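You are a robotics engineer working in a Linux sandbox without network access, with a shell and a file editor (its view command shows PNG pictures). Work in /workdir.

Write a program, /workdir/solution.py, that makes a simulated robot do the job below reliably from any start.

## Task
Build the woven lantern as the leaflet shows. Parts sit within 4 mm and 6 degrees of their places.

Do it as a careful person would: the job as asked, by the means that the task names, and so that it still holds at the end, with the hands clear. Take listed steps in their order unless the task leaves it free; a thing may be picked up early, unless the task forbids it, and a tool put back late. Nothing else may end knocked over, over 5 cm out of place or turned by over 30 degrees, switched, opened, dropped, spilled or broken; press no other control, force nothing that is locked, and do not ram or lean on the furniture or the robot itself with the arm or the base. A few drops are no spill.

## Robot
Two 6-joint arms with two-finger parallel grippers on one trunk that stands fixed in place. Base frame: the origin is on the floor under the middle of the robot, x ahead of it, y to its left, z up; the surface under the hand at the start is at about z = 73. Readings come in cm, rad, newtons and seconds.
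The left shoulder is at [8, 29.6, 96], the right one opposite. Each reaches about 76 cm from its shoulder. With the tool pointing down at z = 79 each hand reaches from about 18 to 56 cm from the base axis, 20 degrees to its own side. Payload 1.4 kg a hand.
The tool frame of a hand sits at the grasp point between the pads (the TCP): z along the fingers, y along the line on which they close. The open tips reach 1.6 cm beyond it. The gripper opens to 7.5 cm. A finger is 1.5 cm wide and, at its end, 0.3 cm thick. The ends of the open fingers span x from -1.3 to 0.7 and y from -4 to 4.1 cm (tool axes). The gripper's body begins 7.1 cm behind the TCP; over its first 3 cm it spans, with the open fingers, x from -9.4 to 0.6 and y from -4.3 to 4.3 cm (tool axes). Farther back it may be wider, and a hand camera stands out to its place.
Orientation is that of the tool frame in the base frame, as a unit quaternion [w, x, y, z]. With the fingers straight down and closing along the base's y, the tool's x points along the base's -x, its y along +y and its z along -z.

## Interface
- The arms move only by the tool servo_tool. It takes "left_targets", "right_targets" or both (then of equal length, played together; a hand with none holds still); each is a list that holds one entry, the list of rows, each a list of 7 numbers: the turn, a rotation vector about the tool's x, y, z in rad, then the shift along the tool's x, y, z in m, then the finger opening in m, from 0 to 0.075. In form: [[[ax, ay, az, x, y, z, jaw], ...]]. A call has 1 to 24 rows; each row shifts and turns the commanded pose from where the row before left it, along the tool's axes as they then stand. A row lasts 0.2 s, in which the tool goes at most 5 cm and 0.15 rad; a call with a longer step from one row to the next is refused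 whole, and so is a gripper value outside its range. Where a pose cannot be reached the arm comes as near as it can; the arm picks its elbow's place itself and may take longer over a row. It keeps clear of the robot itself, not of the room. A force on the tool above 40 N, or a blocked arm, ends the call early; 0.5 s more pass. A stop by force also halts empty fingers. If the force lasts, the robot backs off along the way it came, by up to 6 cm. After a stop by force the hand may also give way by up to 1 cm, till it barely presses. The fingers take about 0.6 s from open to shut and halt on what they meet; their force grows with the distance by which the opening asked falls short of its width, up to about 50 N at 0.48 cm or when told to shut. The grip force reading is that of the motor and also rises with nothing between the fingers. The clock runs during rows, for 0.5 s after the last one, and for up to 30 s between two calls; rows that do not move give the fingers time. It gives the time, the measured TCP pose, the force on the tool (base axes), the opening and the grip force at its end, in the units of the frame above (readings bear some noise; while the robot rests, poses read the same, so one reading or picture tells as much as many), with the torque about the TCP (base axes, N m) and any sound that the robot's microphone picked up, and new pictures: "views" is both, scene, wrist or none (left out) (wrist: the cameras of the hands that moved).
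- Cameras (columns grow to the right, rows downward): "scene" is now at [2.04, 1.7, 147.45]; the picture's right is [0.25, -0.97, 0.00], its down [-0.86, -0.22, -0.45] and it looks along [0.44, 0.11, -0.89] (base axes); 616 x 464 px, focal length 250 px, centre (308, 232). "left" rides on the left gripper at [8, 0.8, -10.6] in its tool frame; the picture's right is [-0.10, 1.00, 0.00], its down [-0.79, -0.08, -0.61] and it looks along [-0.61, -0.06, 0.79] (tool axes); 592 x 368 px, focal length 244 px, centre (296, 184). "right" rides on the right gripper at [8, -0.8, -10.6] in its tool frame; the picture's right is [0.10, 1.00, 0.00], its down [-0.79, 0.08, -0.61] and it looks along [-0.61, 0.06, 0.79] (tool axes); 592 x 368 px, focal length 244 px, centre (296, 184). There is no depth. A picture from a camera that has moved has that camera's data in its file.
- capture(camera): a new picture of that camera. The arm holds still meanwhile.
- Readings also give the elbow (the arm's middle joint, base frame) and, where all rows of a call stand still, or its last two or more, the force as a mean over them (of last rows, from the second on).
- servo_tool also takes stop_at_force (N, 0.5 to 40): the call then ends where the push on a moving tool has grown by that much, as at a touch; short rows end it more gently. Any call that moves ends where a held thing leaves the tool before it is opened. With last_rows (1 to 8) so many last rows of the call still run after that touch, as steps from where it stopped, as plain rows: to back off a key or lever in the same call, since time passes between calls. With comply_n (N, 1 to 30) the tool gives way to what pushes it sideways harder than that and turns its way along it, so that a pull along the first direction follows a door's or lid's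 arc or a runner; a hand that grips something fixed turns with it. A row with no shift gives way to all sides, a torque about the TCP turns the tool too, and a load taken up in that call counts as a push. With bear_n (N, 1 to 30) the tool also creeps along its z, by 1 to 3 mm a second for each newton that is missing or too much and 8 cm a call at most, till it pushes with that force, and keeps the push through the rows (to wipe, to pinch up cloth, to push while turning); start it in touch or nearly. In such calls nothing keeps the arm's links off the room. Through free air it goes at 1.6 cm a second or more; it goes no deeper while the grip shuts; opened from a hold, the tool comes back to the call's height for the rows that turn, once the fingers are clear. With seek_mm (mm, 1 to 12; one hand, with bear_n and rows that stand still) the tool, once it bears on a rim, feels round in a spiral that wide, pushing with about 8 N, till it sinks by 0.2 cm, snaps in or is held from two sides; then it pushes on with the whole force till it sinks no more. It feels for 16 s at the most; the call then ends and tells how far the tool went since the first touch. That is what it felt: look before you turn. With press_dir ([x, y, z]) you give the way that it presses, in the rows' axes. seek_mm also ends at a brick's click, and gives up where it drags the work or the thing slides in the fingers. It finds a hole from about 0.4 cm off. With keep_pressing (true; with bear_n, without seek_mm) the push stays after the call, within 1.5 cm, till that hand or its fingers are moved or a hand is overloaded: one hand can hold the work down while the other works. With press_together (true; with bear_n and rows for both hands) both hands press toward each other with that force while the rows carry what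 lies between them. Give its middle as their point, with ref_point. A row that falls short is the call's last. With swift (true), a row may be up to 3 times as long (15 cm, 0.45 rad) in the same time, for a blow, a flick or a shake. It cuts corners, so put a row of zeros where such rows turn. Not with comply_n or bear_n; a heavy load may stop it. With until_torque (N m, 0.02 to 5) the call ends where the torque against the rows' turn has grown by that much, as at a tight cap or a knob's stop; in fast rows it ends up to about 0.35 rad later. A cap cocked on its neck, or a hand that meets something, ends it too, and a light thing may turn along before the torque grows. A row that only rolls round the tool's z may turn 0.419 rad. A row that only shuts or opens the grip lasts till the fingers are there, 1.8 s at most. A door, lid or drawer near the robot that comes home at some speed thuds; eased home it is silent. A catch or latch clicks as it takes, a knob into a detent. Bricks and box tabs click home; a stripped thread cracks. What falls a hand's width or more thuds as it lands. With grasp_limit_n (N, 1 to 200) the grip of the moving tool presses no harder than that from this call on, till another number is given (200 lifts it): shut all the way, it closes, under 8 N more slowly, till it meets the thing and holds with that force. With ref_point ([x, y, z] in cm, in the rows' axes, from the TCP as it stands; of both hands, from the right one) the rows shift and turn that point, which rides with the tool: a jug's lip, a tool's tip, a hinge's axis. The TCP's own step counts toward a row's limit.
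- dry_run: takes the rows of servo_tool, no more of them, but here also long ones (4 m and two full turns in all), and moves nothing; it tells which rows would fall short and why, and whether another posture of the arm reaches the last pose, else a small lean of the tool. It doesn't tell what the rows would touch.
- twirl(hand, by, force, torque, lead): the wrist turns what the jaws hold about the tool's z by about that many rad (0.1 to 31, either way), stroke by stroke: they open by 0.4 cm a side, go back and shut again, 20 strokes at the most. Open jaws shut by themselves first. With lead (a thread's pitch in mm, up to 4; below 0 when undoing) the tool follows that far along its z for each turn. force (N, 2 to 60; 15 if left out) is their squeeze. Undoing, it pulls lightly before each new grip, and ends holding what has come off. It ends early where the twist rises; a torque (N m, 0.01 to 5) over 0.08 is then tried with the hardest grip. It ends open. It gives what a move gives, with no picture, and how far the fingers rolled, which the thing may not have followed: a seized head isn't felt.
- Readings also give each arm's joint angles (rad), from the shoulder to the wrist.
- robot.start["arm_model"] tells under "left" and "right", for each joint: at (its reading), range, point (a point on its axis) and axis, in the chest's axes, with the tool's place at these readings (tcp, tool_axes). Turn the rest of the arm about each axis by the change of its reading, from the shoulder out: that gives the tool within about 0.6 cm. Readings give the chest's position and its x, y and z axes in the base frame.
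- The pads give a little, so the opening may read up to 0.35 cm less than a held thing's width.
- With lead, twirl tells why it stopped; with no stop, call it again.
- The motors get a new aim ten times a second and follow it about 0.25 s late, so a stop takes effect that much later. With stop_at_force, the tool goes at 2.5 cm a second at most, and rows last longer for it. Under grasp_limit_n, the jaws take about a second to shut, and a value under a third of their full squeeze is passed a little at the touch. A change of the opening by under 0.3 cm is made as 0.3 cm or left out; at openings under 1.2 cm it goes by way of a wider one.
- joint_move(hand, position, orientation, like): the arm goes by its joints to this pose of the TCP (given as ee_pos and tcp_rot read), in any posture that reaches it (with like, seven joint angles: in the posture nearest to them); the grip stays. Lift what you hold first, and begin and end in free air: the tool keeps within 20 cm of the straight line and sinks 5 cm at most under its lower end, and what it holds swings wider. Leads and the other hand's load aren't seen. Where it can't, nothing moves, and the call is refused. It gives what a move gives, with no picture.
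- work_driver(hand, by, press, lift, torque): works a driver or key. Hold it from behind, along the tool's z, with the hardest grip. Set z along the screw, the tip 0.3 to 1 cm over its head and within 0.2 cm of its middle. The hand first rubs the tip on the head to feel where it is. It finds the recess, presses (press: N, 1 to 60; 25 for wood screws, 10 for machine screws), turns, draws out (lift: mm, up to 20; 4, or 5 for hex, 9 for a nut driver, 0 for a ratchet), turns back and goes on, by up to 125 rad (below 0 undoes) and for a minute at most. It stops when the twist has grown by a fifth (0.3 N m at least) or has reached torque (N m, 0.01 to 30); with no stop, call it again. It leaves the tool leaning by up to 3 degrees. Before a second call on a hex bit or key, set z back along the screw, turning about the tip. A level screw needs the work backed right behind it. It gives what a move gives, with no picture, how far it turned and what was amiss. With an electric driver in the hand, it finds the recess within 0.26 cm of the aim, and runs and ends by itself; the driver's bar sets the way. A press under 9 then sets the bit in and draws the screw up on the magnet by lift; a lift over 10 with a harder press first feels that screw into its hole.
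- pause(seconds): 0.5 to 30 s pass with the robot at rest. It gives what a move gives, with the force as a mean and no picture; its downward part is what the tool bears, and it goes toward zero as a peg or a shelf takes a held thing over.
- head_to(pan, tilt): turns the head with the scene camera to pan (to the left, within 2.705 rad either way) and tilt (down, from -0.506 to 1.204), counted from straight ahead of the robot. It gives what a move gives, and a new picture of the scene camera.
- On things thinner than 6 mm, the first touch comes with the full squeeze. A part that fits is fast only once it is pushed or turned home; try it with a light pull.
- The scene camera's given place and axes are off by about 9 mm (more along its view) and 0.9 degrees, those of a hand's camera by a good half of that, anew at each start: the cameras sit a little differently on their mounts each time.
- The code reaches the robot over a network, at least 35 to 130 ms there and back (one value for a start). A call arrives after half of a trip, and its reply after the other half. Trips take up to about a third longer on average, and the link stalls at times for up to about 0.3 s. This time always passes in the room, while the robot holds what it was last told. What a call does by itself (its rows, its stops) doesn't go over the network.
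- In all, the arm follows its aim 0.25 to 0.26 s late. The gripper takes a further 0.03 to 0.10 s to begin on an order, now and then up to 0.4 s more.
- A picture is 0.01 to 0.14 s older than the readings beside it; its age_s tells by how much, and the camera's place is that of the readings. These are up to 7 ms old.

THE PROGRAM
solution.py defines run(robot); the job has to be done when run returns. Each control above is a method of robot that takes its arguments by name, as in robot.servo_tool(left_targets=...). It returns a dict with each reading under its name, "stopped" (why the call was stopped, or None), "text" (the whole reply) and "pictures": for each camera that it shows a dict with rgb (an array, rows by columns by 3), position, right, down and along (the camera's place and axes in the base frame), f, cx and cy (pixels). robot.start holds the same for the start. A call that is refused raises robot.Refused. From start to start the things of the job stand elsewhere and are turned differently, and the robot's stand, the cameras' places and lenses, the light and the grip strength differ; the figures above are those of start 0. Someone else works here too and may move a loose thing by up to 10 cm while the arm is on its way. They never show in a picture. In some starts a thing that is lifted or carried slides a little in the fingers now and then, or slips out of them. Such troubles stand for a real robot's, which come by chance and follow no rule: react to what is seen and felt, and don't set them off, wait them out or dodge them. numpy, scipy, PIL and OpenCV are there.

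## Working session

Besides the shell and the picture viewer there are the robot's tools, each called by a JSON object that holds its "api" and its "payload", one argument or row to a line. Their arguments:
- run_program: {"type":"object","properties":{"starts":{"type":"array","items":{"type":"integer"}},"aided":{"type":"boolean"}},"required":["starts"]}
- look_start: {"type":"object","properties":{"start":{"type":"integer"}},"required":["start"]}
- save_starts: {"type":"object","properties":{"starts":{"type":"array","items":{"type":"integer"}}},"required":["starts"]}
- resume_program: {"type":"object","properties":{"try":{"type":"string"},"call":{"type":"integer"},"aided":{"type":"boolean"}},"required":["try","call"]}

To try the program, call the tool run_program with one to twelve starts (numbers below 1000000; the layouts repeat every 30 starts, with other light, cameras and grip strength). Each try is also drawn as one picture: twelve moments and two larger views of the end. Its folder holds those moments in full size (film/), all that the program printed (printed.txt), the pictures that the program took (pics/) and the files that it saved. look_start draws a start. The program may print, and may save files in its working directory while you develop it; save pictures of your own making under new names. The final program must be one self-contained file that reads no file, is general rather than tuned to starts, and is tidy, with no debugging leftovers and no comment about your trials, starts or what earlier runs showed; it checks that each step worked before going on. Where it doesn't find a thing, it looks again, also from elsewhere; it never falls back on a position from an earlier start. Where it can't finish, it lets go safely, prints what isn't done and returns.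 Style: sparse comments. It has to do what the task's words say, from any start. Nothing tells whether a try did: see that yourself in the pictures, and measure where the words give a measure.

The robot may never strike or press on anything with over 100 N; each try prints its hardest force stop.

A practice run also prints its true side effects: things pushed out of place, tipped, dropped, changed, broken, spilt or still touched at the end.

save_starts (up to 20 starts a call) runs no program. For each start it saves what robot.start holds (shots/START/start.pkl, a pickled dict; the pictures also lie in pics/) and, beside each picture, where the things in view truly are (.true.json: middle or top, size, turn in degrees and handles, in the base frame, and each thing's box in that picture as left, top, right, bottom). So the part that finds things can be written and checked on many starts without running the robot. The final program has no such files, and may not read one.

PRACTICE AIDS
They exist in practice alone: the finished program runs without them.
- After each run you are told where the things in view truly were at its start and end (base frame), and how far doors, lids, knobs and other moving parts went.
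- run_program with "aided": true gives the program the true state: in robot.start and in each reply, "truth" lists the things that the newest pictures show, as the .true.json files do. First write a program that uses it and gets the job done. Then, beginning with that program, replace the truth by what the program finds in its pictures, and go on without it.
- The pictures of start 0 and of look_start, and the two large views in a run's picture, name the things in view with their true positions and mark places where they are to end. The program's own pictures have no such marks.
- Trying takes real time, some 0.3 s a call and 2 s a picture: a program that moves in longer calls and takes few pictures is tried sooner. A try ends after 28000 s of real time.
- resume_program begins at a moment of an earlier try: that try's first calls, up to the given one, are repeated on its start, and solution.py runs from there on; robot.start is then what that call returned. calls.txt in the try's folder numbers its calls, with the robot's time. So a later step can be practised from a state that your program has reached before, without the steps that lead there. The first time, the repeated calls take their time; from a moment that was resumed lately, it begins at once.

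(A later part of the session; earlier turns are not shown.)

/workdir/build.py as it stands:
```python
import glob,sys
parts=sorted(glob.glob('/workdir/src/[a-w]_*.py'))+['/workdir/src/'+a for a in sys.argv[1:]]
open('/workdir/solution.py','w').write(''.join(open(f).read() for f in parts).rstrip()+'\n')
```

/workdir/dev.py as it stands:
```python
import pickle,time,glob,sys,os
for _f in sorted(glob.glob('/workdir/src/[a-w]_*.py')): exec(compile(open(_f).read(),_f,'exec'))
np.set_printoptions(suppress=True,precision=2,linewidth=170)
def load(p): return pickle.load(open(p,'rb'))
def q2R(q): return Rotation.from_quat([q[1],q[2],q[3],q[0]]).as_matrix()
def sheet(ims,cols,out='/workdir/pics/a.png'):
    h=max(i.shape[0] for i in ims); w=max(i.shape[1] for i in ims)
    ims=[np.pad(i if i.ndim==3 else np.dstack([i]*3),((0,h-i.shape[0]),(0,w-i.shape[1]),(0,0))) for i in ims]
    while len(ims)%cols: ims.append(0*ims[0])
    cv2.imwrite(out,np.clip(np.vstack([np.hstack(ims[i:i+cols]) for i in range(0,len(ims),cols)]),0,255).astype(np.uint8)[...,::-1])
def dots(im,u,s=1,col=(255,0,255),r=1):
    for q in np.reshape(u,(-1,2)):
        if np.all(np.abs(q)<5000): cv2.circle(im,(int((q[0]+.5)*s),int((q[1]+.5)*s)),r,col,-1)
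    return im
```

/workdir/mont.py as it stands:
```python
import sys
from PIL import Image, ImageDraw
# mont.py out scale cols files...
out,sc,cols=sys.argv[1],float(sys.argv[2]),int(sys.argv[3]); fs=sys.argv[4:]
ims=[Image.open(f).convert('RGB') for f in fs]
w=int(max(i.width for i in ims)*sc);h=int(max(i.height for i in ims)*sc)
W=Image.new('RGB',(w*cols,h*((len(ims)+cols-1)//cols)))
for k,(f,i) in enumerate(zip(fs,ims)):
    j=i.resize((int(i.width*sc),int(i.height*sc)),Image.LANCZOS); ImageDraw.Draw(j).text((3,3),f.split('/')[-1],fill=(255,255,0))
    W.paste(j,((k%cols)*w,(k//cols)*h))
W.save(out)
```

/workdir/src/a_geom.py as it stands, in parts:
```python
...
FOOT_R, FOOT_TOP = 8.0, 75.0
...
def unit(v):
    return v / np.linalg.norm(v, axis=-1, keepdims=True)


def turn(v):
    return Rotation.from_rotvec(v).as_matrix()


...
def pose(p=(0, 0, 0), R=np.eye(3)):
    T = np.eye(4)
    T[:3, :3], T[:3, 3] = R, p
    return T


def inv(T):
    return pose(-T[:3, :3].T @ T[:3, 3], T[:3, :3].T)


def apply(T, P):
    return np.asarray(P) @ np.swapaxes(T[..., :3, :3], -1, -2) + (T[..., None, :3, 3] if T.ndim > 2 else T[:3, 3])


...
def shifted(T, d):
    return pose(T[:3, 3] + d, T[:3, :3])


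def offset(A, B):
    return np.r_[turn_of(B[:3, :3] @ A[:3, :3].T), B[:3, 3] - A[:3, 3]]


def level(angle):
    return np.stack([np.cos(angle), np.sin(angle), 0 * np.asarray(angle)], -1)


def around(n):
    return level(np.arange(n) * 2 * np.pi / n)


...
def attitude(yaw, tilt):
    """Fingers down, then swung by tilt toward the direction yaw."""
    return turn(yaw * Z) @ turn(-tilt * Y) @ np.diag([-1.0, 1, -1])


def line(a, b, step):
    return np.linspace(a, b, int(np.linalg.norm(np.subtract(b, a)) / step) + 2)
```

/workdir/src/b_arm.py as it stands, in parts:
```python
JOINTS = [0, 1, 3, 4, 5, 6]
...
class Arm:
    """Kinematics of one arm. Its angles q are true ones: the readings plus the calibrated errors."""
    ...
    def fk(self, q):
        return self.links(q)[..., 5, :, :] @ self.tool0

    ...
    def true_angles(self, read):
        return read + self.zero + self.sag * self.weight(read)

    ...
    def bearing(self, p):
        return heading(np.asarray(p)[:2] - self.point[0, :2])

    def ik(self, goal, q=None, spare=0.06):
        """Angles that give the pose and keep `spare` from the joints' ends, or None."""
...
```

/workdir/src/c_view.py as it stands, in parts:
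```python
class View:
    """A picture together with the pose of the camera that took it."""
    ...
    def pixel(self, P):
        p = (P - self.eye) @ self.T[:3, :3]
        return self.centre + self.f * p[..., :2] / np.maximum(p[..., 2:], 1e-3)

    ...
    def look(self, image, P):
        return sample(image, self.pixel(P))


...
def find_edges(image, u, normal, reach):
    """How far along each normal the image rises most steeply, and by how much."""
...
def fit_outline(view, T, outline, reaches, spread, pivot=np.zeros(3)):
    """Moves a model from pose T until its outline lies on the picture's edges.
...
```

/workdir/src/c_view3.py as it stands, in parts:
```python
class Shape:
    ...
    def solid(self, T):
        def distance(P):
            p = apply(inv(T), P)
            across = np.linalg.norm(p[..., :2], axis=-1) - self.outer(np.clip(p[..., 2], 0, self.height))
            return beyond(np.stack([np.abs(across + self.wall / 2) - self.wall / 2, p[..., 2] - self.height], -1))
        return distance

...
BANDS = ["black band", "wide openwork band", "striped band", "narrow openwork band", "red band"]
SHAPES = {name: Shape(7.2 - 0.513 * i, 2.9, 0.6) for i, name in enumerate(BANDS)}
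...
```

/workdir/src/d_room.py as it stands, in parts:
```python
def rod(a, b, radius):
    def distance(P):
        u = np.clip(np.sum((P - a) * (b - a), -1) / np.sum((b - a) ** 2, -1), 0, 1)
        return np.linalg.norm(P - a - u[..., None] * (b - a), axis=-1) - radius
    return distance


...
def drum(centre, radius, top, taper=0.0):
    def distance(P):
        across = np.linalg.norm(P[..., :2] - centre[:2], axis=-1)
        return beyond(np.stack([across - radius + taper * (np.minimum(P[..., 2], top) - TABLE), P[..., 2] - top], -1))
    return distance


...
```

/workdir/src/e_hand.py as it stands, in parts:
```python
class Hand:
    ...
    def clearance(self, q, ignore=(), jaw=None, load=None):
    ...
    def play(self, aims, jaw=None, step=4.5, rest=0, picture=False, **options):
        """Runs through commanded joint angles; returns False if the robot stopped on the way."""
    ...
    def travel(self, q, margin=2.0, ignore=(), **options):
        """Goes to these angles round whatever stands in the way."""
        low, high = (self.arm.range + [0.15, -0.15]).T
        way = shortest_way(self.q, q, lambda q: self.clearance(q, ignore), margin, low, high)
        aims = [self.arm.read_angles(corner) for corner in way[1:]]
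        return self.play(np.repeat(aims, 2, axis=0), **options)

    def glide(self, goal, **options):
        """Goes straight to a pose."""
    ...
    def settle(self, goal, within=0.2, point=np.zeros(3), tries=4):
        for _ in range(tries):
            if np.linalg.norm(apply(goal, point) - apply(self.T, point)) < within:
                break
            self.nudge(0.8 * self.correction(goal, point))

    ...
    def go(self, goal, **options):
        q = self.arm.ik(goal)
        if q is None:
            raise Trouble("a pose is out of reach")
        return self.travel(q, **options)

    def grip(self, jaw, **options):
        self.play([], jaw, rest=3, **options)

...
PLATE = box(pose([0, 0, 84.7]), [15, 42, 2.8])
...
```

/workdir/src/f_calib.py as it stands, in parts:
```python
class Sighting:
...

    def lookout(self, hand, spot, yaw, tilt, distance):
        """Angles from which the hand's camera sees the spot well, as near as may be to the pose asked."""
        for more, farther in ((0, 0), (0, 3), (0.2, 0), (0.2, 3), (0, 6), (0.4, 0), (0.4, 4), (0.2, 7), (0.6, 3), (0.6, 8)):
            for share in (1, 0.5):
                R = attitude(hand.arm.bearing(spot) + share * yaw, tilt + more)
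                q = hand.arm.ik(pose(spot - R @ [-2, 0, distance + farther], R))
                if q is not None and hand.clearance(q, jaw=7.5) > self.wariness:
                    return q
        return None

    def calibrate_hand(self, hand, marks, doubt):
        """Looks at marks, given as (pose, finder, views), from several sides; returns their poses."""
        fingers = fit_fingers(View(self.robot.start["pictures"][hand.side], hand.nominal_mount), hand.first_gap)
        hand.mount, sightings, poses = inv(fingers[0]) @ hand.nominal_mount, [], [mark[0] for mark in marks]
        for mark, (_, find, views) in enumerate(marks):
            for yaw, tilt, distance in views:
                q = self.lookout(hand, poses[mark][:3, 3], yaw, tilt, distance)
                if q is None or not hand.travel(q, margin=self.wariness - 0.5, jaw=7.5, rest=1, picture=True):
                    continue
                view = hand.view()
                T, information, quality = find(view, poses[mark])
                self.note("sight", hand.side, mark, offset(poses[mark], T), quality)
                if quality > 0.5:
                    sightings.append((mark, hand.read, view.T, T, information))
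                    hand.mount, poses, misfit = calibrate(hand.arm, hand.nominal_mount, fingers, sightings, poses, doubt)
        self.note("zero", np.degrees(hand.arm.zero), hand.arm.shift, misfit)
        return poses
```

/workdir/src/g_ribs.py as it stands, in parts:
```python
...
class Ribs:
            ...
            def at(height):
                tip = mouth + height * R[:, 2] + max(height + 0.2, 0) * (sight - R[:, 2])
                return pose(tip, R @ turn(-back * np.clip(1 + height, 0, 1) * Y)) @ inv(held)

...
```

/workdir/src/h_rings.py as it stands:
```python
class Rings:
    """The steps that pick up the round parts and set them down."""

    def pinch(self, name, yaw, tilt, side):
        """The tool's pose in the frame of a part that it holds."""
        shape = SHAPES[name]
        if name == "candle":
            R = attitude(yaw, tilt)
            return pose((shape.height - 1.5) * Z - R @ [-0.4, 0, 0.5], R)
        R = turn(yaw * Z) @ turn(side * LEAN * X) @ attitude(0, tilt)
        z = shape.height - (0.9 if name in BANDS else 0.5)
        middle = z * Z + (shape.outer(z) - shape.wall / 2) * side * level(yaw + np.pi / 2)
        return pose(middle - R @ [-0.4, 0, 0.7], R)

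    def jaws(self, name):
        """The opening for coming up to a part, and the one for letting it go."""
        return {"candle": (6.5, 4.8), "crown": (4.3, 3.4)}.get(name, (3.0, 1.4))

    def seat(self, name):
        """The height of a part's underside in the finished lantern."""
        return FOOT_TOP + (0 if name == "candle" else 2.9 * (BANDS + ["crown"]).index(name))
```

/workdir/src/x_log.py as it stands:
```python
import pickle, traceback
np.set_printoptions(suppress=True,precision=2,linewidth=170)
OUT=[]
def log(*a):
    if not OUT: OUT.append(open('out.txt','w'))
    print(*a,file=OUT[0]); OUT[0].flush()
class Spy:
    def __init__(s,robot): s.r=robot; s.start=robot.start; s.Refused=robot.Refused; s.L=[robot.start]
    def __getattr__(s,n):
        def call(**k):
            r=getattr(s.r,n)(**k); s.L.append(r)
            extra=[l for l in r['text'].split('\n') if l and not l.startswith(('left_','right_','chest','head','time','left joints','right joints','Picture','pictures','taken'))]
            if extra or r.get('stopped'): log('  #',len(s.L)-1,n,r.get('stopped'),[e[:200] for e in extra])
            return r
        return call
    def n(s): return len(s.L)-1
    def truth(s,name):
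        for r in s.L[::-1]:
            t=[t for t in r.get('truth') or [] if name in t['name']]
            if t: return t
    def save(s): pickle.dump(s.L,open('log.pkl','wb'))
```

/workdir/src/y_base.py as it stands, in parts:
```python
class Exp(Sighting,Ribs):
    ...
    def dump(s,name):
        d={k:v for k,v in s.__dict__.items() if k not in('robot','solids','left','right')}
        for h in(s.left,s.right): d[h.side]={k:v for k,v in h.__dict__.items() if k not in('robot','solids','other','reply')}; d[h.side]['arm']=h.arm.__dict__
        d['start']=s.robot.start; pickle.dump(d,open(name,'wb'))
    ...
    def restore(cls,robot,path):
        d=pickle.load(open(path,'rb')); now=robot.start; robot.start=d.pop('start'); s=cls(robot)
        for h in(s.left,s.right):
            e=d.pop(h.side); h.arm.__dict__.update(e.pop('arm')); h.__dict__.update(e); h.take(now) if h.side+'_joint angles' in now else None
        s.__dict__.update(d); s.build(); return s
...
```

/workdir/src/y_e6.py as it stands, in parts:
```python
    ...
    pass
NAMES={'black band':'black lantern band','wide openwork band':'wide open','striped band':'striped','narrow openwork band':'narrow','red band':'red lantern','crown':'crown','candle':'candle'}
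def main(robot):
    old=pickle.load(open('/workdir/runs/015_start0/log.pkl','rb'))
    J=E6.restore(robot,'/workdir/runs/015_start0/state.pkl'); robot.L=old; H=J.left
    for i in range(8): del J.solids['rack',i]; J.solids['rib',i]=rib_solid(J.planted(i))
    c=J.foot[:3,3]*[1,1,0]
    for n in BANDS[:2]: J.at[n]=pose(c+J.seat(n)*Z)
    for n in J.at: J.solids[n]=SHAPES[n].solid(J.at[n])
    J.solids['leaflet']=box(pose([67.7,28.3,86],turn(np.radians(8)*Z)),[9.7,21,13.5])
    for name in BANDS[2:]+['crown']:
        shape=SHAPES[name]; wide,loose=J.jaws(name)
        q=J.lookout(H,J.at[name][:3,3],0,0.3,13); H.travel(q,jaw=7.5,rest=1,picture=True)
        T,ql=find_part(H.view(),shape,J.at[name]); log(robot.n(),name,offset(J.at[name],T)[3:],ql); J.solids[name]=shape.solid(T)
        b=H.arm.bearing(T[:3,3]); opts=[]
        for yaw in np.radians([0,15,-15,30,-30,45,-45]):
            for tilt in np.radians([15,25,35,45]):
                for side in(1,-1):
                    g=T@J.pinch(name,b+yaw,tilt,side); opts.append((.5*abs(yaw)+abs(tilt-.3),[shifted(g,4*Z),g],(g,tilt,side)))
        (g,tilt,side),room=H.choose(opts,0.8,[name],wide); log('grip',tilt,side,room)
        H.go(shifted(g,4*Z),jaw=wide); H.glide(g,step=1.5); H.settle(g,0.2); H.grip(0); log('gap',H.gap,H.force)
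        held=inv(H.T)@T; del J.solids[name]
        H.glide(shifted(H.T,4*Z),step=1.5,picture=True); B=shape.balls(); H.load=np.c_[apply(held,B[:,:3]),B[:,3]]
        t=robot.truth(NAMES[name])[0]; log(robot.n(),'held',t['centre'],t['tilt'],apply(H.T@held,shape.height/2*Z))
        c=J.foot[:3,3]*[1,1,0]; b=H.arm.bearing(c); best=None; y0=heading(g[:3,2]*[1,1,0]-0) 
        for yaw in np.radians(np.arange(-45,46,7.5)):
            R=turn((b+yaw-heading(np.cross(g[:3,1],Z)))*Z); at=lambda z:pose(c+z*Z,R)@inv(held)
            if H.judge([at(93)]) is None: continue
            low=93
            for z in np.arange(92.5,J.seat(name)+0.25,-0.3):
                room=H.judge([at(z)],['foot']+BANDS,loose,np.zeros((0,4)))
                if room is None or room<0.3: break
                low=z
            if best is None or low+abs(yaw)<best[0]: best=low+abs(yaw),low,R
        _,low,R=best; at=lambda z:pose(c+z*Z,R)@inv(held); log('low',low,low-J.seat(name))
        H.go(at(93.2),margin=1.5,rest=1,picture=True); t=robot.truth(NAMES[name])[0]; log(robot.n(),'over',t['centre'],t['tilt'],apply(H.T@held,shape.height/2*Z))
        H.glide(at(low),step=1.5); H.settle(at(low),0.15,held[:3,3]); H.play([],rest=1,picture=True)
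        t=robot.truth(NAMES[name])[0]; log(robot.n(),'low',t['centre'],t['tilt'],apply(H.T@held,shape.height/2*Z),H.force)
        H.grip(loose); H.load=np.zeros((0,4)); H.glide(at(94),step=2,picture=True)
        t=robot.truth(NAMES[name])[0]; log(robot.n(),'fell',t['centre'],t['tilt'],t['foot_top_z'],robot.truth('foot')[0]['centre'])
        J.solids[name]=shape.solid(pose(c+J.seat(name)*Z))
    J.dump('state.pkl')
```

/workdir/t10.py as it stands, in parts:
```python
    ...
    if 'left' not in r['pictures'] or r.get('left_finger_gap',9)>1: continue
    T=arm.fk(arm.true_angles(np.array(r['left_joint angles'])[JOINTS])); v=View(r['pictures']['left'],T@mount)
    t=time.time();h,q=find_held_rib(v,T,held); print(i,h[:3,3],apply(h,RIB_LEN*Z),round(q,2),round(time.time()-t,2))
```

```bash
cd /workdir
python3 - <<'E'
s=open('src/f_calib.py').read()
a=s.index('    def lookout'); b=s.index('    def calibrate_hand')
s=s[:a]+'''    def lookout(self, hand, spot, yaw, tilt, distance, ignore=()):
        """Angles from which the hand's camera sees the spot well, as near as may be to the pose asked."""
        changes = np.mgrid[-1.2:1.21:0.4, -0.6:0.81:0.2, 0:9:4].reshape(3, -1).T
        screens = [solid for name, solid in self.solids.items() if name not in ignore and name[0] not in ("rib", "rack")]
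        for swing, more, farther in changes[np.argsort(np.abs(changes) @ [1.1, 1.3, 0.07], kind="stable")]:
            R = attitude(hand.arm.bearing(spot) + yaw + swing, tilt + more)
            T = pose(spot - R @ [-2, 0, distance + farther], R)
            sight = line(spot + 2 * Z, (T @ hand.mount)[:3, 3], 1.0)[4:]
            if min(solid(sight).min() for solid in screens + [PLATE]) > 1:
                q = hand.arm.ik(T)
                if q is not None and hand.clearance(q, jaw=7.5) > self.wariness:
                    return q
        return None

'''+s[b:]
open('src/f_calib.py','w').write(s)
s=open('src/h_rings.py').read()
s=s.replace("return FOOT_TOP + (0 if","return FOOT_TOP + 0.2 + (0 if")
open('src/h_rings.py','w').write(s)
s=open('src/y_e6.py').read()
s=s.replace("runs/015_start0/log.pkl","runs/016_start0/log.pkl")
s=s.replace("for n in BANDS[:2]: J.at","H.aim=H.read; H.jaw=1.4\n    for n in BANDS[:4]: J.at").replace("for name in BANDS[2:]+['crown']:","for name in BANDS[4:]+['crown']:")
s=s.replace("0,0.3,13); H.travel","0,0.3,13,[name]); H.travel")
s=s.replace("for tilt in np.radians([15,25,35,45])","for tilt in np.radians([0,15,25,35,45])").replace("['foot']+BANDS,loose","['foot']+BANDS+[('rib',k) for k in range(8)]*(name=='crown'),loose")
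s=s.replace("        J.solids[name]=shape.solid(pose(c+J.seat(name)*Z))\n","""        J.solids[name]=shape.solid(pose(c+J.seat(name)*Z))
        for yaw in(.7,-.7):
            H.travel(J.lookout(H,c+(J.seat(name)+2)*Z,yaw,0.25,9,BANDS+['crown']),jaw=7.5,rest=1,picture=True); log(robot.n(),'view')
""")
s=s.replace("    J.dump('state.pkl')","""    name='candle'; shape=SHAPES[name]
    H.travel(J.lookout(H,J.at[name][:3,3],0,0.5,10,[name]),jaw=7.5,rest=1,picture=True); log(robot.n(),'candle')
    H.travel(J.lookout(H,J.at[name][:3,3],0,0.9,8,[name]),jaw=7.5,rest=1,picture=True)
    J.dump('state.pkl')""")
open('src/y_e6.py','w').write(s)
E
python3 build.py x_log.py y_base.py y_e6.py
```

```text
(no output)
```

{"api": "resume_program", "payload": {
  "try": "016_start0",
  "call": 225,
  "aided": true
}}

```text
start 0: the program ran to its end; ended at 376 s after 29 calls; force stops 0; side effects: none; picture: runs/017_start0/film.png
truly, at the start (base frame, cm): drilled lantern foot middle [28.8, 28.0, 74.5], turned 21.0 degrees; battery candle middle [59.8, -0.4, 76.3], turned -155.0 degrees; cane rib middle [40.5, 8.3, 82.5], turned 90.0 degrees; cane rib middle [40.5, 4.1, 82.5], turned 90.0 degrees; cane rib middle [40.5, -0.1, 82.5], turned 90.0 degrees; cane rib middle [40.5, -4.3, 82.5], turned 90.0 degrees; cane rib middle [45.5, 8.3, 82.5], turned 90.0 degrees; cane rib middle [45.5, 4.1, 82.5], turned 90.0 degrees; cane rib middle [45.5, -0.1, 82.5], turned 90.0 degrees; cane rib middle [45.5, -4.3, 82.5], turned 90.0 degrees; wide openwork band middle [41.4, 50.1, 74.5], turned -93.0 degrees; striped lantern band middle [29.6, -22.0, 74.5], turned -35.0 degrees; narrow openwork band middle [59.6, 63.4, 74.5], turned 109.0 degrees; red lantern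 band middle [26.9, 50.8, 74.5], turned 85.0 degrees; black lantern crown middle [30.4, 5.5, 74.3], turned 91.0 degrees; leaflet middle [67.7, 28.3, 86.3], turned -82.0 degrees
truly, at the end (base frame, cm): drilled lantern foot middle [28.8, 28.0, 74.5], turned 21.0 degrees; battery candle middle [59.8, -0.4, 76.3], turned -155.0 degrees; black lantern band middle [28.7, 27.8, 76.6], turned 169.0 degrees; wide openwork band middle [28.8, 27.8, 79.5], turned -127.0 degrees; striped lantern band middle [28.9, 28.4, 82.4], turned 28.0 degrees; narrow openwork band middle [28.5, 27.9, 85.3], turned 89.0 degrees; red lantern band middle [28.6, 27.7, 88.2], turned 45.0 degrees; black lantern crown middle [28.8, 28.1, 91.0], turned 129.0 degrees; cream inner hoop middle [26.8, -49.5, 73.7], turned -90.0 degrees; leaflet middle [67.7, 28.3, 86.3], turned -82.0 degrees; black outer hoop middle [46.2, -41.5, 73.7], turned -90.0 degrees; red-rayed woven tray middle [39.0, -70.0, 76.1], turned -90.0 degrees
```

```bash
cd /workdir && cat runs/017_start0/out.txt | cut -c1-200; P=runs/017_start0/pics; python3 mont.py pics/a.png 0.75 4 $(ls $P/*left.png | tail -16)
```

```text
226 red band [-0.29  0.22  0.07] 0.5277777777777778
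grip 0.2617993877991494 -1 0.7653648773364113
gap 0.53 [-0.1  0.6  2.1]
230 held [26.6, 50.5, 78.3] 1 [26.59 50.92 78.34]
low 88.60000000000004 1.8000000000000398
231 over [28.6, 28.0, 94.8] 2 [28.92 27.93 94.79]
234 low [28.6, 28.0, 90.1] 2 [28.91 27.92 90.09] [0.7 0.3 0. ]
236 fell [28.6, 28.0, 88.3] 0 [86.8, 89.7] [28.8, 28.0, 74.5]
237 view
238 view
239 crown [ 0.15 -0.54 -0.54] 0.2152777777777778
grip 0.2617993877991494 -1 0.24193236197726434
gap 2.69 [-0.5  0.9  4. ]
244 held [30.3, 4.9, 79.6] 39 [30.63  4.91 77.74]
low 90.10000000000002 0.4000000000000199
245 over [28.8, 27.9, 96.6] 40 [28.92 28.17 94.64]
248 low [28.7, 27.7, 93.5] 40 [28.85 27.91 91.49] [-0.2  0.6  0.1]
250 fell [28.8, 28.1, 91.0] 0 [89.7, 92.4] [28.8, 28.0, 74.5]
251 view
252 view
253 candle
```

View /workdir/pics/a.png

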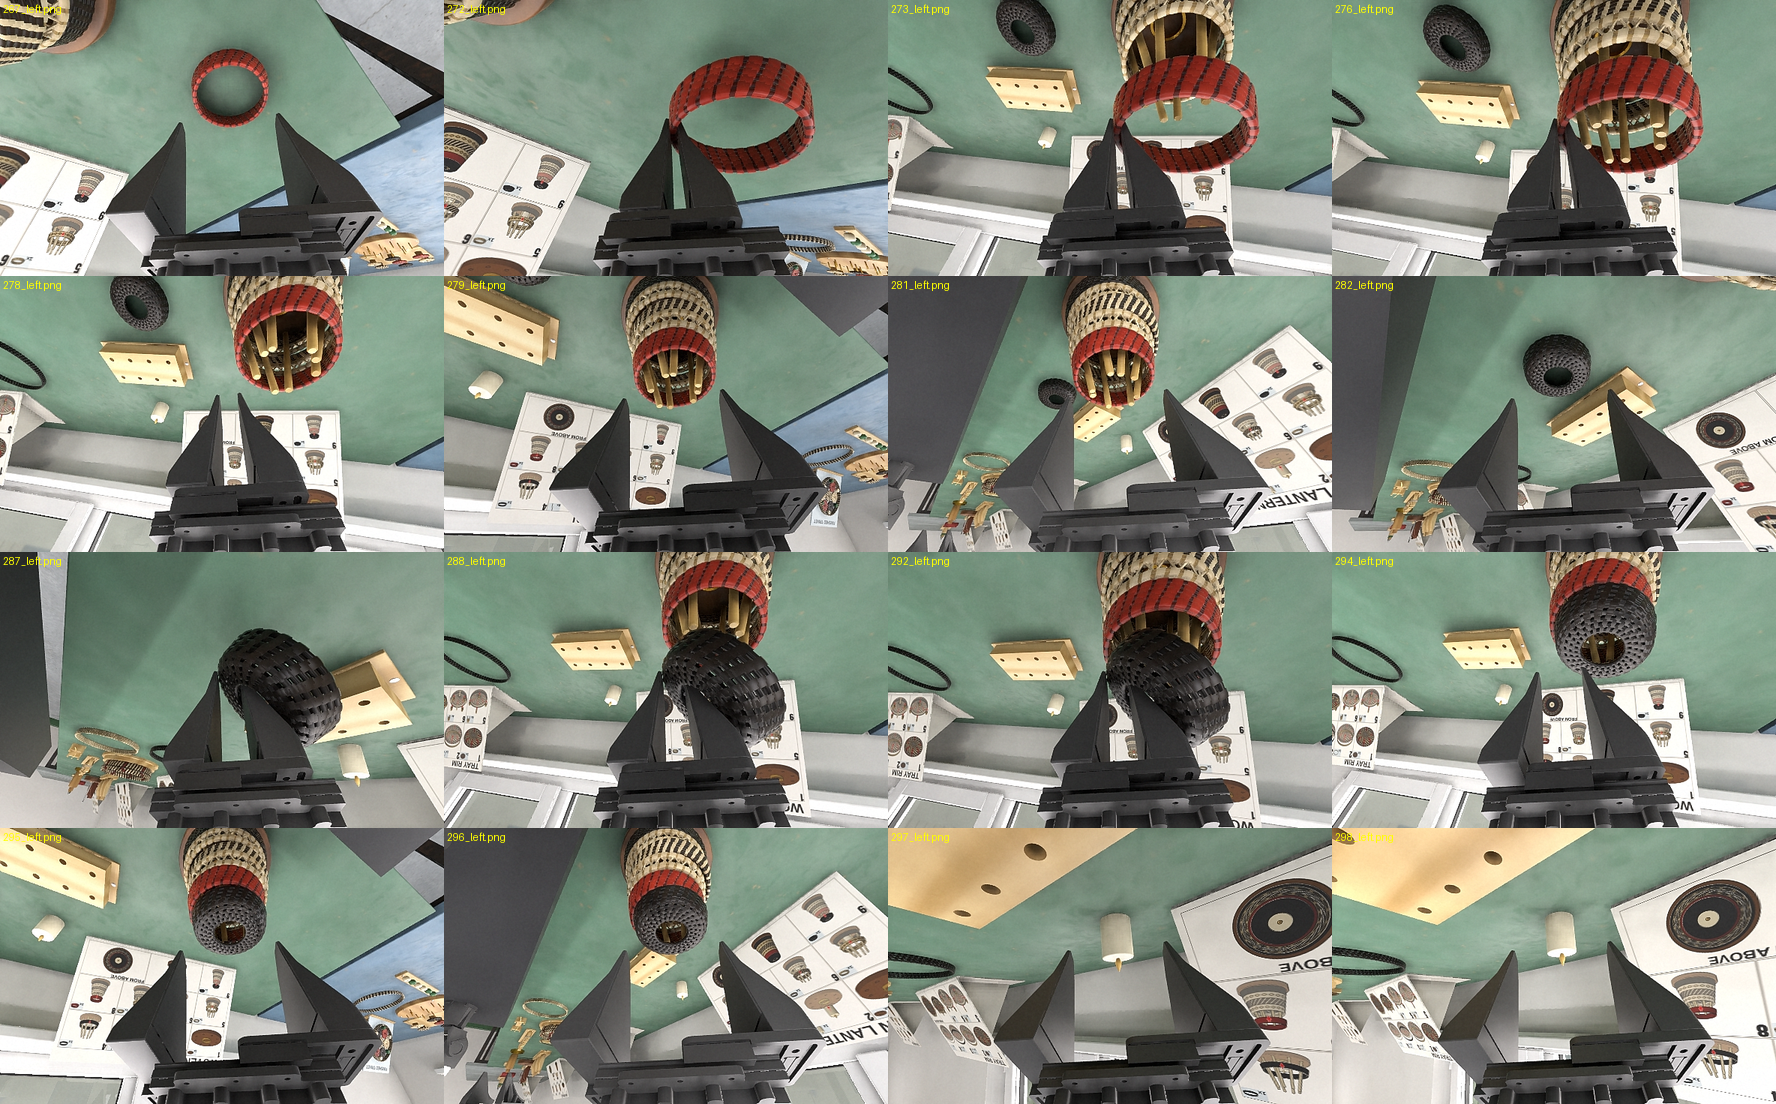

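```bash
cd /workdir && cat > src/c_view3.py <<'E'
class Shape:
    """A round part: all that lies within `skin` of its profile, a chain of (radius, height) points."""

    def __init__(self, profile, skin):
        self.profile, self.skin = np.array(profile, float), skin
        self.radius, self.height = self.profile.max(0) + skin

    def hoops(self, step):
        return np.vstack([line(a, b, step)[:-1] for a, b in zip(self.profile, self.profile[1:])] + [self.profile[-1]])

    def distance(self, P):
        flat = np.stack([np.linalg.norm(P[..., :2], axis=-1), P[..., 2]], -1)
        return np.min([rod(a, b, self.skin)(flat) for a, b in zip(self.profile, self.profile[1:])], 0)

    def solid(self, T):
        return lambda P: self.distance(apply(inv(T), P))

    def balls(self, T):
        P = np.vstack([z * Z + r * around(int(6 * r) + 1) for r, z in self.hoops(1.5)])
        return np.c_[apply(T, P), np.full(len(P), self.skin + 0.1)]

    def edges(self, eye, n=64):
        """Points of the silhouette, tangents, and directions that lead off the part."""
        r, z = self.hoops(0.8 if self.radius < 3 else 3).T[..., None, None]
        centres = (r * around(n) + z * Z).reshape(-1, 3)
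        along, ray = np.cross(Z, centres), unit(centres - eye)
        off = unit(np.cross(along, ray) + 1e-9)
        P, along, ray, off = (np.r_[a, b] for a, b in ((centres, centres), (along, along), (ray, ray), (off, -off)))
        P = P + self.skin * off
        depths = line(-2 * self.radius - 2, 2 * self.radius + 2, 0.3)[:, None, None]
        seen = self.distance(P + depths * ray).min(0) > -0.015
        seen &= self.distance(P + 0.25 * off + depths * ray).min(0) > 0.15
        return P[seen], unit(along[seen] + 1e-9), off[seen]


def band(k):
    return Shape([(6.92 - 0.513 * k, 0.27), (6.51 - 0.513 * k, 2.63)], 0.27)


BANDS = ["black band", "wide openwork band", "striped band", "narrow openwork band", "red band"]
SHAPES = {name: band(k) for k, name in enumerate(BANDS)}
SHAPES["crown"] = Shape([(4.38, 0.27), (4.1, 1.8), (3.4, 2.35), (2.05, 2.43)], 0.27)
SHAPES["candle"] = Shape([(0.1, 0.15), (1.75, 0.15), (1.75, 4.85), (0.1, 4.85)], 0.15)


def part_outline(view, shape):
    return lambda eye, reach: [(view.green, 10, *shape.edges(eye))]


def find_part(view, shape, near, reach=3.0):
    """The pose of a round part that lies on the table near a place, and the fit's quality."""
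    grid = np.mgrid[-reach:reach:0.25, -reach:reach:0.25, 0:1].reshape(3, -1).T[:, None] + near[:3, 3]
    P, _, off = shape.edges(view.eye - near[:3, 3], 40)
    table = np.clip(view.green / 20, 0, 1)
    contrast = view.look(table, grid + P + 0.3 * off) - view.look(table, grid + P - 0.25 * off)
    guess = pose(grid[np.nansum(contrast, 1).argmax(), 0])
    T, _, quality = fit_outline(view, guess, part_outline(view, shape), (5, 4, 3, 3), [0.005] * 3 + [1, 1, 0.3])
    return pose(T[:3, 3]), quality


E
cat > t12.py <<'E'
from dev import *
L=load('runs/017_start0/log.pkl'); S=load('runs/015_start0/state.pkl')
arm=Arm(L[0],'left'); arm.__dict__.update(S['left']['arm']); mount=S['left']['mount']
def view(i):
    r=L[i]; return View(r['pictures']['left'],arm.fk(arm.true_angles(np.array(r['left_joint angles'])[JOINTS]))@mount)
K={'black band':('black lantern band',176,181),'wide openwork band':('wide',189,194),'striped band':('striped',202,207),'narrow openwork band':('narrow',214,219),'red band':('red lan',226,230),'crown':('crown',239,251,252),'candle':('candle',253,254)}
ims=[]
for n,(k,*idx) in K.items():
    sh=SHAPES[n]; obs=[]
    for i in idx:
        v=view(i); t=[t for t in L[i]['truth'] if k in t['name']][0]; near=pose(np.array(t['centre'])-t['size'][2]/2*Z*(t['tilt']<1)-1.45*Z*(t['tilt']>=1))
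        T,q=find_part(v,sh,near,1.5)
        if t['tilt']>0: T,_,q=fit_outline(v,T,part_outline(v,sh),(8,6,4,3,3),[.05]*3+[1]*3)
        P,al,off=sh.edges(apply(inv(T),v.eye),128); u=v.pixel(apply(T,P)); nn=unit(v.pixel(apply(T,P+.01*al))-u)[:,::-1]*[1,-1]; nn*=np.sign(np.sum(nn*(v.pixel(apply(T,P+.01*off))-u),1))[:,None]
        s,h=find_edges(v.green,u,nn,3); g=h>10; scale=np.linalg.norm(apply(T,P)-v.eye,axis=1)/v.f
        c=P-sh.skin*off; rad=np.sum(off*unit(c*[1,1,0]),1); top=c[:,2]>sh.height/2
        print(n[:6],i,offset(near,T)[3:],round(q,2),[ (round(float(np.median((s*scale)[m])),2) if m.sum()>4 else None) for m in (g&top&(rad>0),g&top&(rad<0),g&~top&(rad>0),g&~top&(rad<0))])
        c0=v.pixel(T[:3,3]+1.5*Z); w=int(np.abs(u-c0).max())+10; z=300/(2*w)
        M=np.array([[z,0,150-z*c0[0]],[0,z,150-z*c0[1]]]); im=cv2.warpAffine(v.rgb,M,(300,300),flags=cv2.INTER_CUBIC)
        ims.append(dots(255*(np.clip(im,0,255)/255)**.7,(u*z+M[:,2]-.5)[::2],1,(255,0,255),1))
sheet(ims,5)
E
python3 t12.py
```

```text
black  176 [-0.3   0.37  0.06] 0.4 [0.01, -0.06, -0.03, None]
black  181 [-0.46  0.39  0.04] 0.61 [-0.01, -0.03, 0.02, -0.04]
wide o 189 [-0.12  0.39 -0.01] 0.91 [0.01, 0.0, 0.01, -0.02]
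wide o 194 [-0.25  0.25 -0.24] 0.74 [-0.02, 0.01, 0.01, -0.02]
stripe 202 [-0.02 -0.36  0.07] 0.84 [-0.0, -0.05, 0.01, -0.09]
stripe 207 [-0.09 -0.46  0.24] 0.51 [-0.0, -0.03, 0.02, -0.03]
narrow 214 [-0.3   0.32 -0.32] 0.79 [0.0, -0.04, 0.01, 0.01]
narrow 219 [-0.41  0.42 -0.26] 0.74 [-0.02, -0.0, 0.0, -0.05]
red ba 226 [-0.23  0.28 -0.02] 0.96 [-0.01, -0.05, 0.01, -0.05]
red ba 230 [-0.18  0.34 -0.01] 0.82 [-0.01, 0.0, 0.01, -0.0]
crown 239 [ 0.   -0.39  0.21] 0.21 [0.01, None, 0.1, None]
crown 251 [0.32 0.13 0.02] 0.3 [-0.01, 0.32, 0.13, None]
crown 252 [ 0.28 -0.26 -0.02] 0.19 [-0.01, None, 0.08, None]
candle 253 [-0.07  0.03 -0.24] 0.66 [0.0, None, 0.0, None]
candle 254 [-0.01 -0.01 -0.08] 0.83 [0.0, None, -0.0, None]
```

View /workdir/pics/a.png

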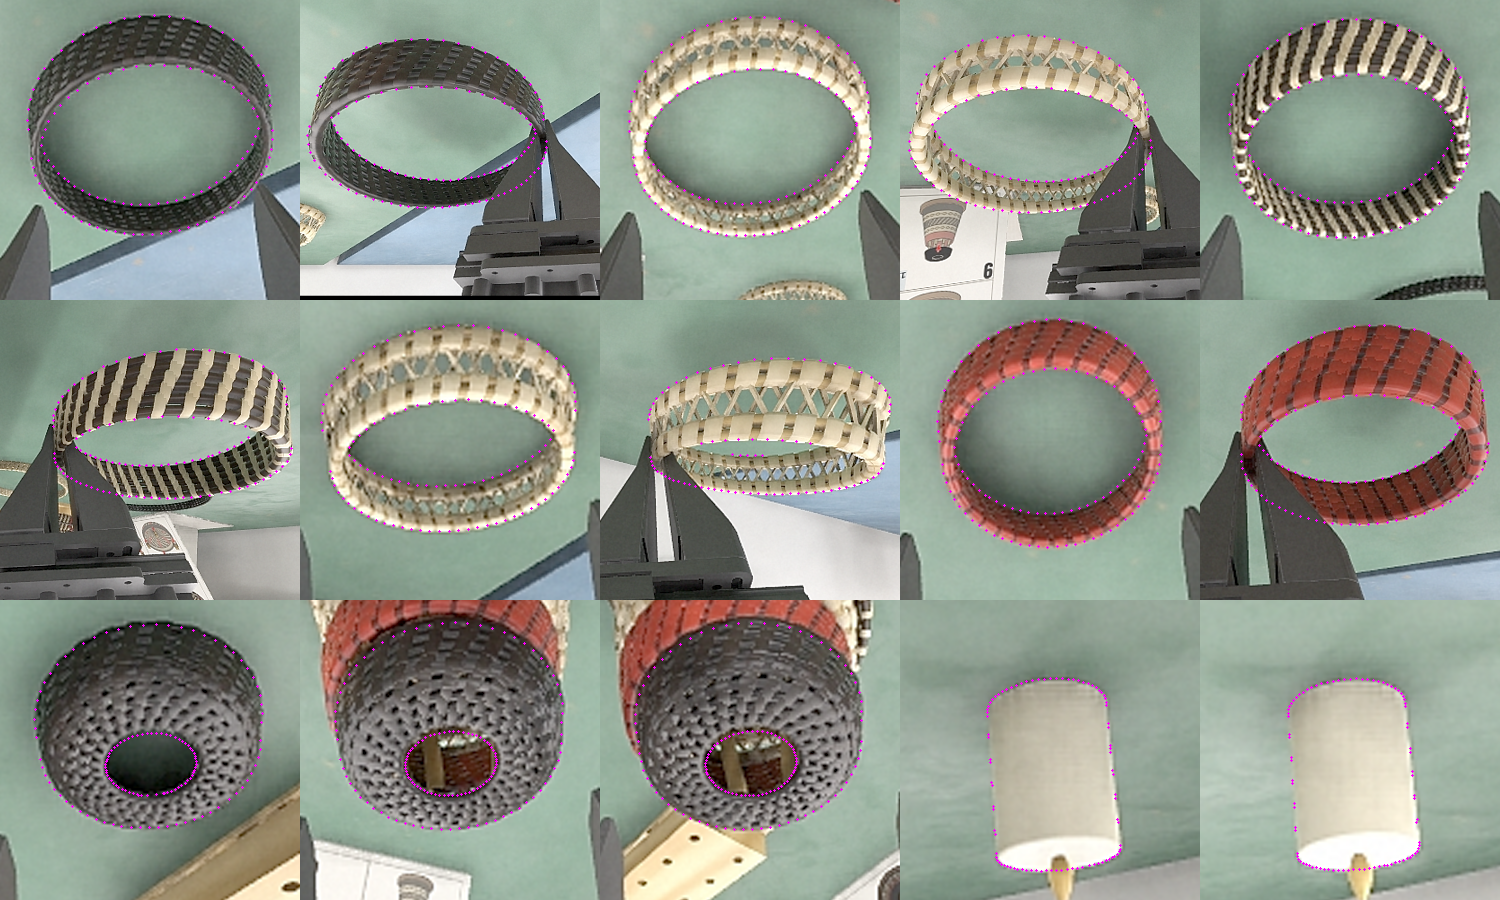

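```bash
cd /workdir && python3 - <<'E'
s=open('src/c_view3.py').read()
s=s.replace("def __init__(self, profile, skin):\n        self.profile, self.skin = np.array(profile, float), skin","def __init__(self, profile, skin, dark=False):\n        self.profile, self.skin, self.dark = np.array(profile, float), skin, dark")
s=s.replace("return Shape([(6.92 - 0.513 * k, 0.27), (6.51 - 0.513 * k, 2.63)], 0.27)","return Shape([(6.93 - 0.513 * k, 0.26), (6.52 - 0.513 * k, 2.64)], 0.255, dark=k == 0)")
s=s.replace("(2.05, 2.43)], 0.27)","(2.05, 2.43)], 0.27, dark=True)")
s=s.replace("    return lambda eye, reach: [(view.green, 10, *shape.edges(eye))]","    image = view.rgb.max(2) if shape.dark else view.green\n    return lambda eye, reach: [(image, 10, *shape.edges(eye))]")
s=s.replace("    table = np.clip(view.green / 20, 0, 1)\n","    table = np.clip(view.green / 20, 0, 1) + shape.dark * np.clip(view.rgb.max(2) / 60, 0, 2)\n")
open('src/c_view3.py','w').write(s)
E
cat > src/y_e7.py <<'E'
class E6(Exp,Rings):
    pass
def main(robot):
    old=pickle.load(open('/workdir/runs/017_start0/log.pkl','rb'))[:239]
    J=E6.restore(robot,'/workdir/runs/017_start0/state.pkl'); robot.L=old; H=J.left; H.aim=H.read
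    for i in range(8): del J.solids['rack',i]
    c=J.foot[:3,3]*[1,1,0]; J.solids['lantern']=drum(c,7.5,92,.17); shape=SHAPES['crown']; near=J.at['crown']
    for kind,lean,depth,tilt,force in(('spread',0,1.3,20,200),('pinch',10,2.0,20,200),('pinch',0,1.4,20,200),('pinch',25,1.4,20,200),('pinch',10,1.4,20,6),('pinch',-15,1.5,20,200),('spread',0,1.0,35,200)):
        H.travel(J.lookout(H,near[:3,3],0,0.1,12),jaw=7.5,rest=1,picture=True)
        T,ql=find_part(H.view(),shape,near); near=T*1; near[2,3]=73; b=H.arm.bearing(T[:3,3])+.4
        R=turn(b*Z)@turn(-np.radians(lean)*X)@attitude(0,np.radians(tilt))
        tip=T[:3,3]+(2.7-depth)*Z+(kind=='pinch')*(2.95+.02*lean)*level(b-np.pi/2); g=pose(tip-R@[0,0,1.6],R)
        wide=4.4 if kind=='pinch' else 0.6
        H.go(shifted(g,-3.5*R[:,2]),jaw=wide); H.glide(g,step=1.5); H.settle(g,0.15); f0=H.force
        H.play([],0 if kind=='pinch' else 3.2,rest=6,grasp_limit_n=force); g0=H.gap
        H.glide(shifted(H.T,3*Z),step=1.5); H.play([],rest=10,picture=True); t=robot.truth('crown')[0]
        log(robot.n(),kind,lean,depth,tilt,force,round(ql,2),f0,'gap',g0,H.gap,H.reply['left_finger_force'],t['centre'],t['tilt'])
        H.glide(shifted(g,.3*Z),step=1.5); H.grip(wide,grasp_limit_n=200); H.glide(shifted(g,-4*R[:,2]))
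E
python3 build.py x_log.py y_base.py y_e7.py
```

```text
(no output)
```

{"api": "resume_program", "payload": {
  "try": "017_start0",
  "call": 238,
  "aided": true
}}

```text
start 0: the program ran to its end; ended at 477 s after 84 calls; force stops 0; side effects: none; picture: runs/018_start0/film.png
truly, at the start (base frame, cm): drilled lantern foot middle [28.8, 28.0, 74.5], turned 21.0 degrees; battery candle middle [59.8, -0.4, 76.3], turned -155.0 degrees; cane rib middle [40.5, 8.3, 82.5], turned 90.0 degrees; cane rib middle [40.5, 4.1, 82.5], turned 90.0 degrees; cane rib middle [40.5, -0.1, 82.5], turned 90.0 degrees; cane rib middle [40.5, -4.3, 82.5], turned 90.0 degrees; cane rib middle [45.5, 8.3, 82.5], turned 90.0 degrees; cane rib middle [45.5, 4.1, 82.5], turned 90.0 degrees; cane rib middle [45.5, -0.1, 82.5], turned 90.0 degrees; cane rib middle [45.5, -4.3, 82.5], turned 90.0 degrees; wide openwork band middle [41.4, 50.1, 74.5], turned -93.0 degrees; striped lantern band middle [29.6, -22.0, 74.5], turned -35.0 degrees; narrow openwork band middle [59.6, 63.4, 74.5], turned 109.0 degrees; red lantern band middle [26.9, 50.8, 74.5], turned 85.0 degrees; black lantern crown middle [30.4, 5.5, 74.3], turned 91.0 degrees; leaflet middle [67.7, 28.3, 86.3], turned -82.0 degrees
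truly, at the end (base frame, cm): drilled lantern foot middle [28.8, 28.0, 74.5], turned 21.0 degrees; battery candle middle [59.8, -0.4, 76.3], turned -155.0 degrees; black lantern band middle [28.7, 27.8, 76.6], turned 169.0 degrees; wide openwork band middle [28.8, 27.8, 79.6], turned -127.0 degrees; striped lantern band middle [28.9, 28.4, 82.5], turned 28.0 degrees; narrow openwork band middle [28.5, 28.0, 85.4], turned 89.0 degrees; red lantern band middle [28.6, 28.0, 88.3], turned 45.0 degrees; black lantern crown middle [29.6, 4.9, 74.3], turned 88.0 degrees; cream inner hoop middle [26.8, -49.5, 73.7], turned -90.0 degrees; black outer hoop middle [46.2, -41.5, 73.7], turned -90.0 degrees; red-rayed woven tray middle [39.0, -70.0, 76.1], turned -90.0 degrees; leaflet middle [67.7, 28.3, 86.3], turned -82.0 degrees
```

```bash
cd /workdir && cat runs/018_start0/out.txt | cut -c1-200; P=runs/018_start0/pics; python3 mont.py pics/a.png 0.7 4 $(ls $P/*left.png | tail -14 | sed -n '1,2p;4p;6p;8p;10p;12p;14p')
```

```text
245 spread 0 1.3 20 200 0.55 [-1.  -0.3  0.3] gap 2.46 2.49 0.0 [30.2, 5.3, 77.2] 0
  # 251 servo_tool None ["left hand out of reach, approached as far as the arm can: row 1 (row 1: the arm would meet the robot's body; short by 1.2 cm and 0.0 rad)"]
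  # 252 servo_tool None ["left hand out of reach, approached as far as the arm can: row 1 (row 1: the arm would meet the robot's body; short by 2.8 cm and 0.017 rad)"]
  # 253 servo_tool None ["left hand out of reach, approached as far as the arm can: row 1 (row 1: the arm would meet the robot's body; short by 2.9 cm and 0.017 rad)"]
  # 254 servo_tool None ["left hand out of reach, approached as far as the arm can: row 1 (row 1: the arm would meet the robot's body; short by 2.9 cm and 0.017 rad)"]
  # 255 servo_tool None ["left hand out of reach, approached as far as the arm can: row 1 (row 1: the arm would meet the robot's body; short by 3.1 cm and 0.017 rad)"]
258 pinch 10 2.0 20 200 0.56 [ 0.9 -0.3 -0.3] gap 0.0 0.0 36.0 [29.8, 5.6, 74.3] 0
  # 259 servo_tool None ["left hand out of reach, approached as far as the arm can: row 4 (row 4: the arm would meet the robot's body; short by 1.3 cm and 0.0 rad)"]
  # 264 servo_tool None ["left hand out of reach, approached as far as the arm can: row 1 (row 1: the arm would meet the robot's body; short by 0.9 cm and 0.0 rad)"]
  # 265 servo_tool None ["left hand out of reach, approached as far as the arm can: row 1 (row 1: the arm would meet the robot's body; short by 2.6 cm and 0.0 rad)"]
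  # 266 servo_tool None ["left hand out of reach, approached as far as the arm can: row 1 (row 1: the arm would meet the robot's body; short by 2.6 cm and 0.0 rad)"]
  # 267 servo_tool None ["left hand out of reach, approached as far as the arm can: row 1 (row 1: the arm would meet the robot's body; short by 2.6 cm and 0.0 rad)"]
  # 268 servo_tool None ["left hand out of reach, approached as far as the arm can: row 1 (row 1: the arm would meet the robot's body; short by 2.7 cm and 0.0 rad)"]
271 pinch 0 1.4 20 200 0.55 [ 0.5  1.  -0.1] gap 0.0 0.0 38.3 [29.8, 5.6, 74.3] 0
  # 272 servo_tool None ["left hand out of reach, approached as far as the arm can: row 3 (row 3: the arm would meet the robot's body; short by 0.9 cm and 0.0 rad)"]
280 pinch 25 1.4 20 200 0.53 [-0.6  0.5  0.3] gap 1.85 1.82 49.5 [29.8, 4.8, 78.2] 20
  # 286 servo_tool None ["left hand out of reach, approached as far as the arm can: row 1 (row 1: the arm would meet the robot's body; short by 0.9 cm and 0.0 rad)"]
  # 287 servo_tool None ["left hand out of reach, approached as far as the arm can: row 1 (row 1: the arm would meet the robot's body; short by 2.6 cm and 0.0 rad)"]
  # 288 servo_tool None ["left hand out of reach, approached as far as the arm can: row 1 (row 1: the arm would meet the robot's body; short by 2.4 cm and 0.0 rad)"]
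  # 289 servo_tool None ["left hand out of reach, approached as far as the arm can: row 1 (row 1: the arm would meet the robot's body; short by 2.6 cm and 0.0 rad)"]
  # 290 servo_tool None ["left hand out of reach, approached as far as the arm can: row 1 (row 1: the arm would meet the robot's body; short by 2.5 cm and 0.0 rad)"]
293 pinch 10 1.4 20 6 0.56 [-0.2  0.4  0.6] gap 0.0 0.0 29.6 [29.6, 4.9, 74.3] 0
  # 294 servo_tool None ["left hand out of reach, approached as far as the arm can: row 3 (row 3: the arm would meet the robot's body; short by 0.6 cm and 0.0 rad)"]
  # 299 servo_tool None ["left hand out of reach, approached as far as the arm can: row 1 (row 1: the arm would meet the robot's body; short by 1.2 cm and 0.0 rad)"]
  # 300 servo_tool None ["left hand out of reach, approached as far as the arm can: row 1 (row 1: the arm would meet the robot's body; short by 3.0 cm and 0.017 rad)"]
  # 301 servo_tool None ["left hand out of reach, approached as far as the arm can: row 1 (row 1: the arm would meet the robot's body; short by 3.0 cm and 0.017 rad)"]
  # 302 servo_tool None ["left hand out of reach, approached as far as the arm can: row 1 (row 1: the arm would meet the robot's body; short by 3.0 cm and 0.017 rad)"]
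  # 303 servo_tool None ["left hand out of reach, approached as far as the arm can: row 1 (row 1: the arm would meet the robot's body; short by 3.0 cm and 0.017 rad)"]
306 pinch -15 1.5 20 200 0.56 [-0.7  1.3  0.9] gap 0.0 0.0 38.3 [29.6, 4.9, 74.3] 0
  # 307 servo_tool None ["left hand out of reach, approached as far as the arm can: row 3 (row 3: the arm would meet the robot's body; short by 0.6 cm and 0.0 rad)"]
  # 311 servo_tool None ["left hand out of reach, approached as far as the arm can: row 4 (row 4: the arm would meet the robot's body; short by 0.6 cm and 0.087 rad)"]
  # 312 servo_tool None ["left hand out of reach, approached as far as the arm can: row 1 (row 1: the arm would meet the robot's body; short by 0.8 cm and 0.052 rad)"]
  # 313 servo_tool None ["left hand out of reach, approached as far as the arm can: row 1 (row 1: the arm would meet the robot's body; short by 1.5 cm and 0.087 rad)"]
  # 314 servo_tool None ["left hand out of reach, approached as far as the arm can: row 1 (row 1: the arm would meet the robot's body; short by 1.4 cm and 0.087 rad)"]
  # 315 servo_tool None ["left hand out of reach, approached as far as the arm can: row 1 (row 1: the arm would meet the robot's body; short by 1.4 cm and 0.087 rad)"]
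  # 316 servo_tool None ["left hand out of reach, approached as far as the arm can: row 1 (row 1: the arm would meet the robot's body; short by 1.5 cm and 0.087 rad)"]
319 spread 0 1.0 35 200 0.57 [ 0.7 -0.3 -1.3] gap 3.19 3.19 0.0 [29.6, 4.9, 74.3] 0
  # 320 servo_tool None ["left hand out of reach, approached as far as the arm can: row 3 (row 3: the arm would meet the robot's body; short by 1.0 cm and 0.035 rad)"]
  # 322 servo_tool None ["left hand out of reach, approached as far as the arm can: row 1 (row 1: the arm would meet the robot's body; short by 0.7 cm and 0.052 rad)"]
```

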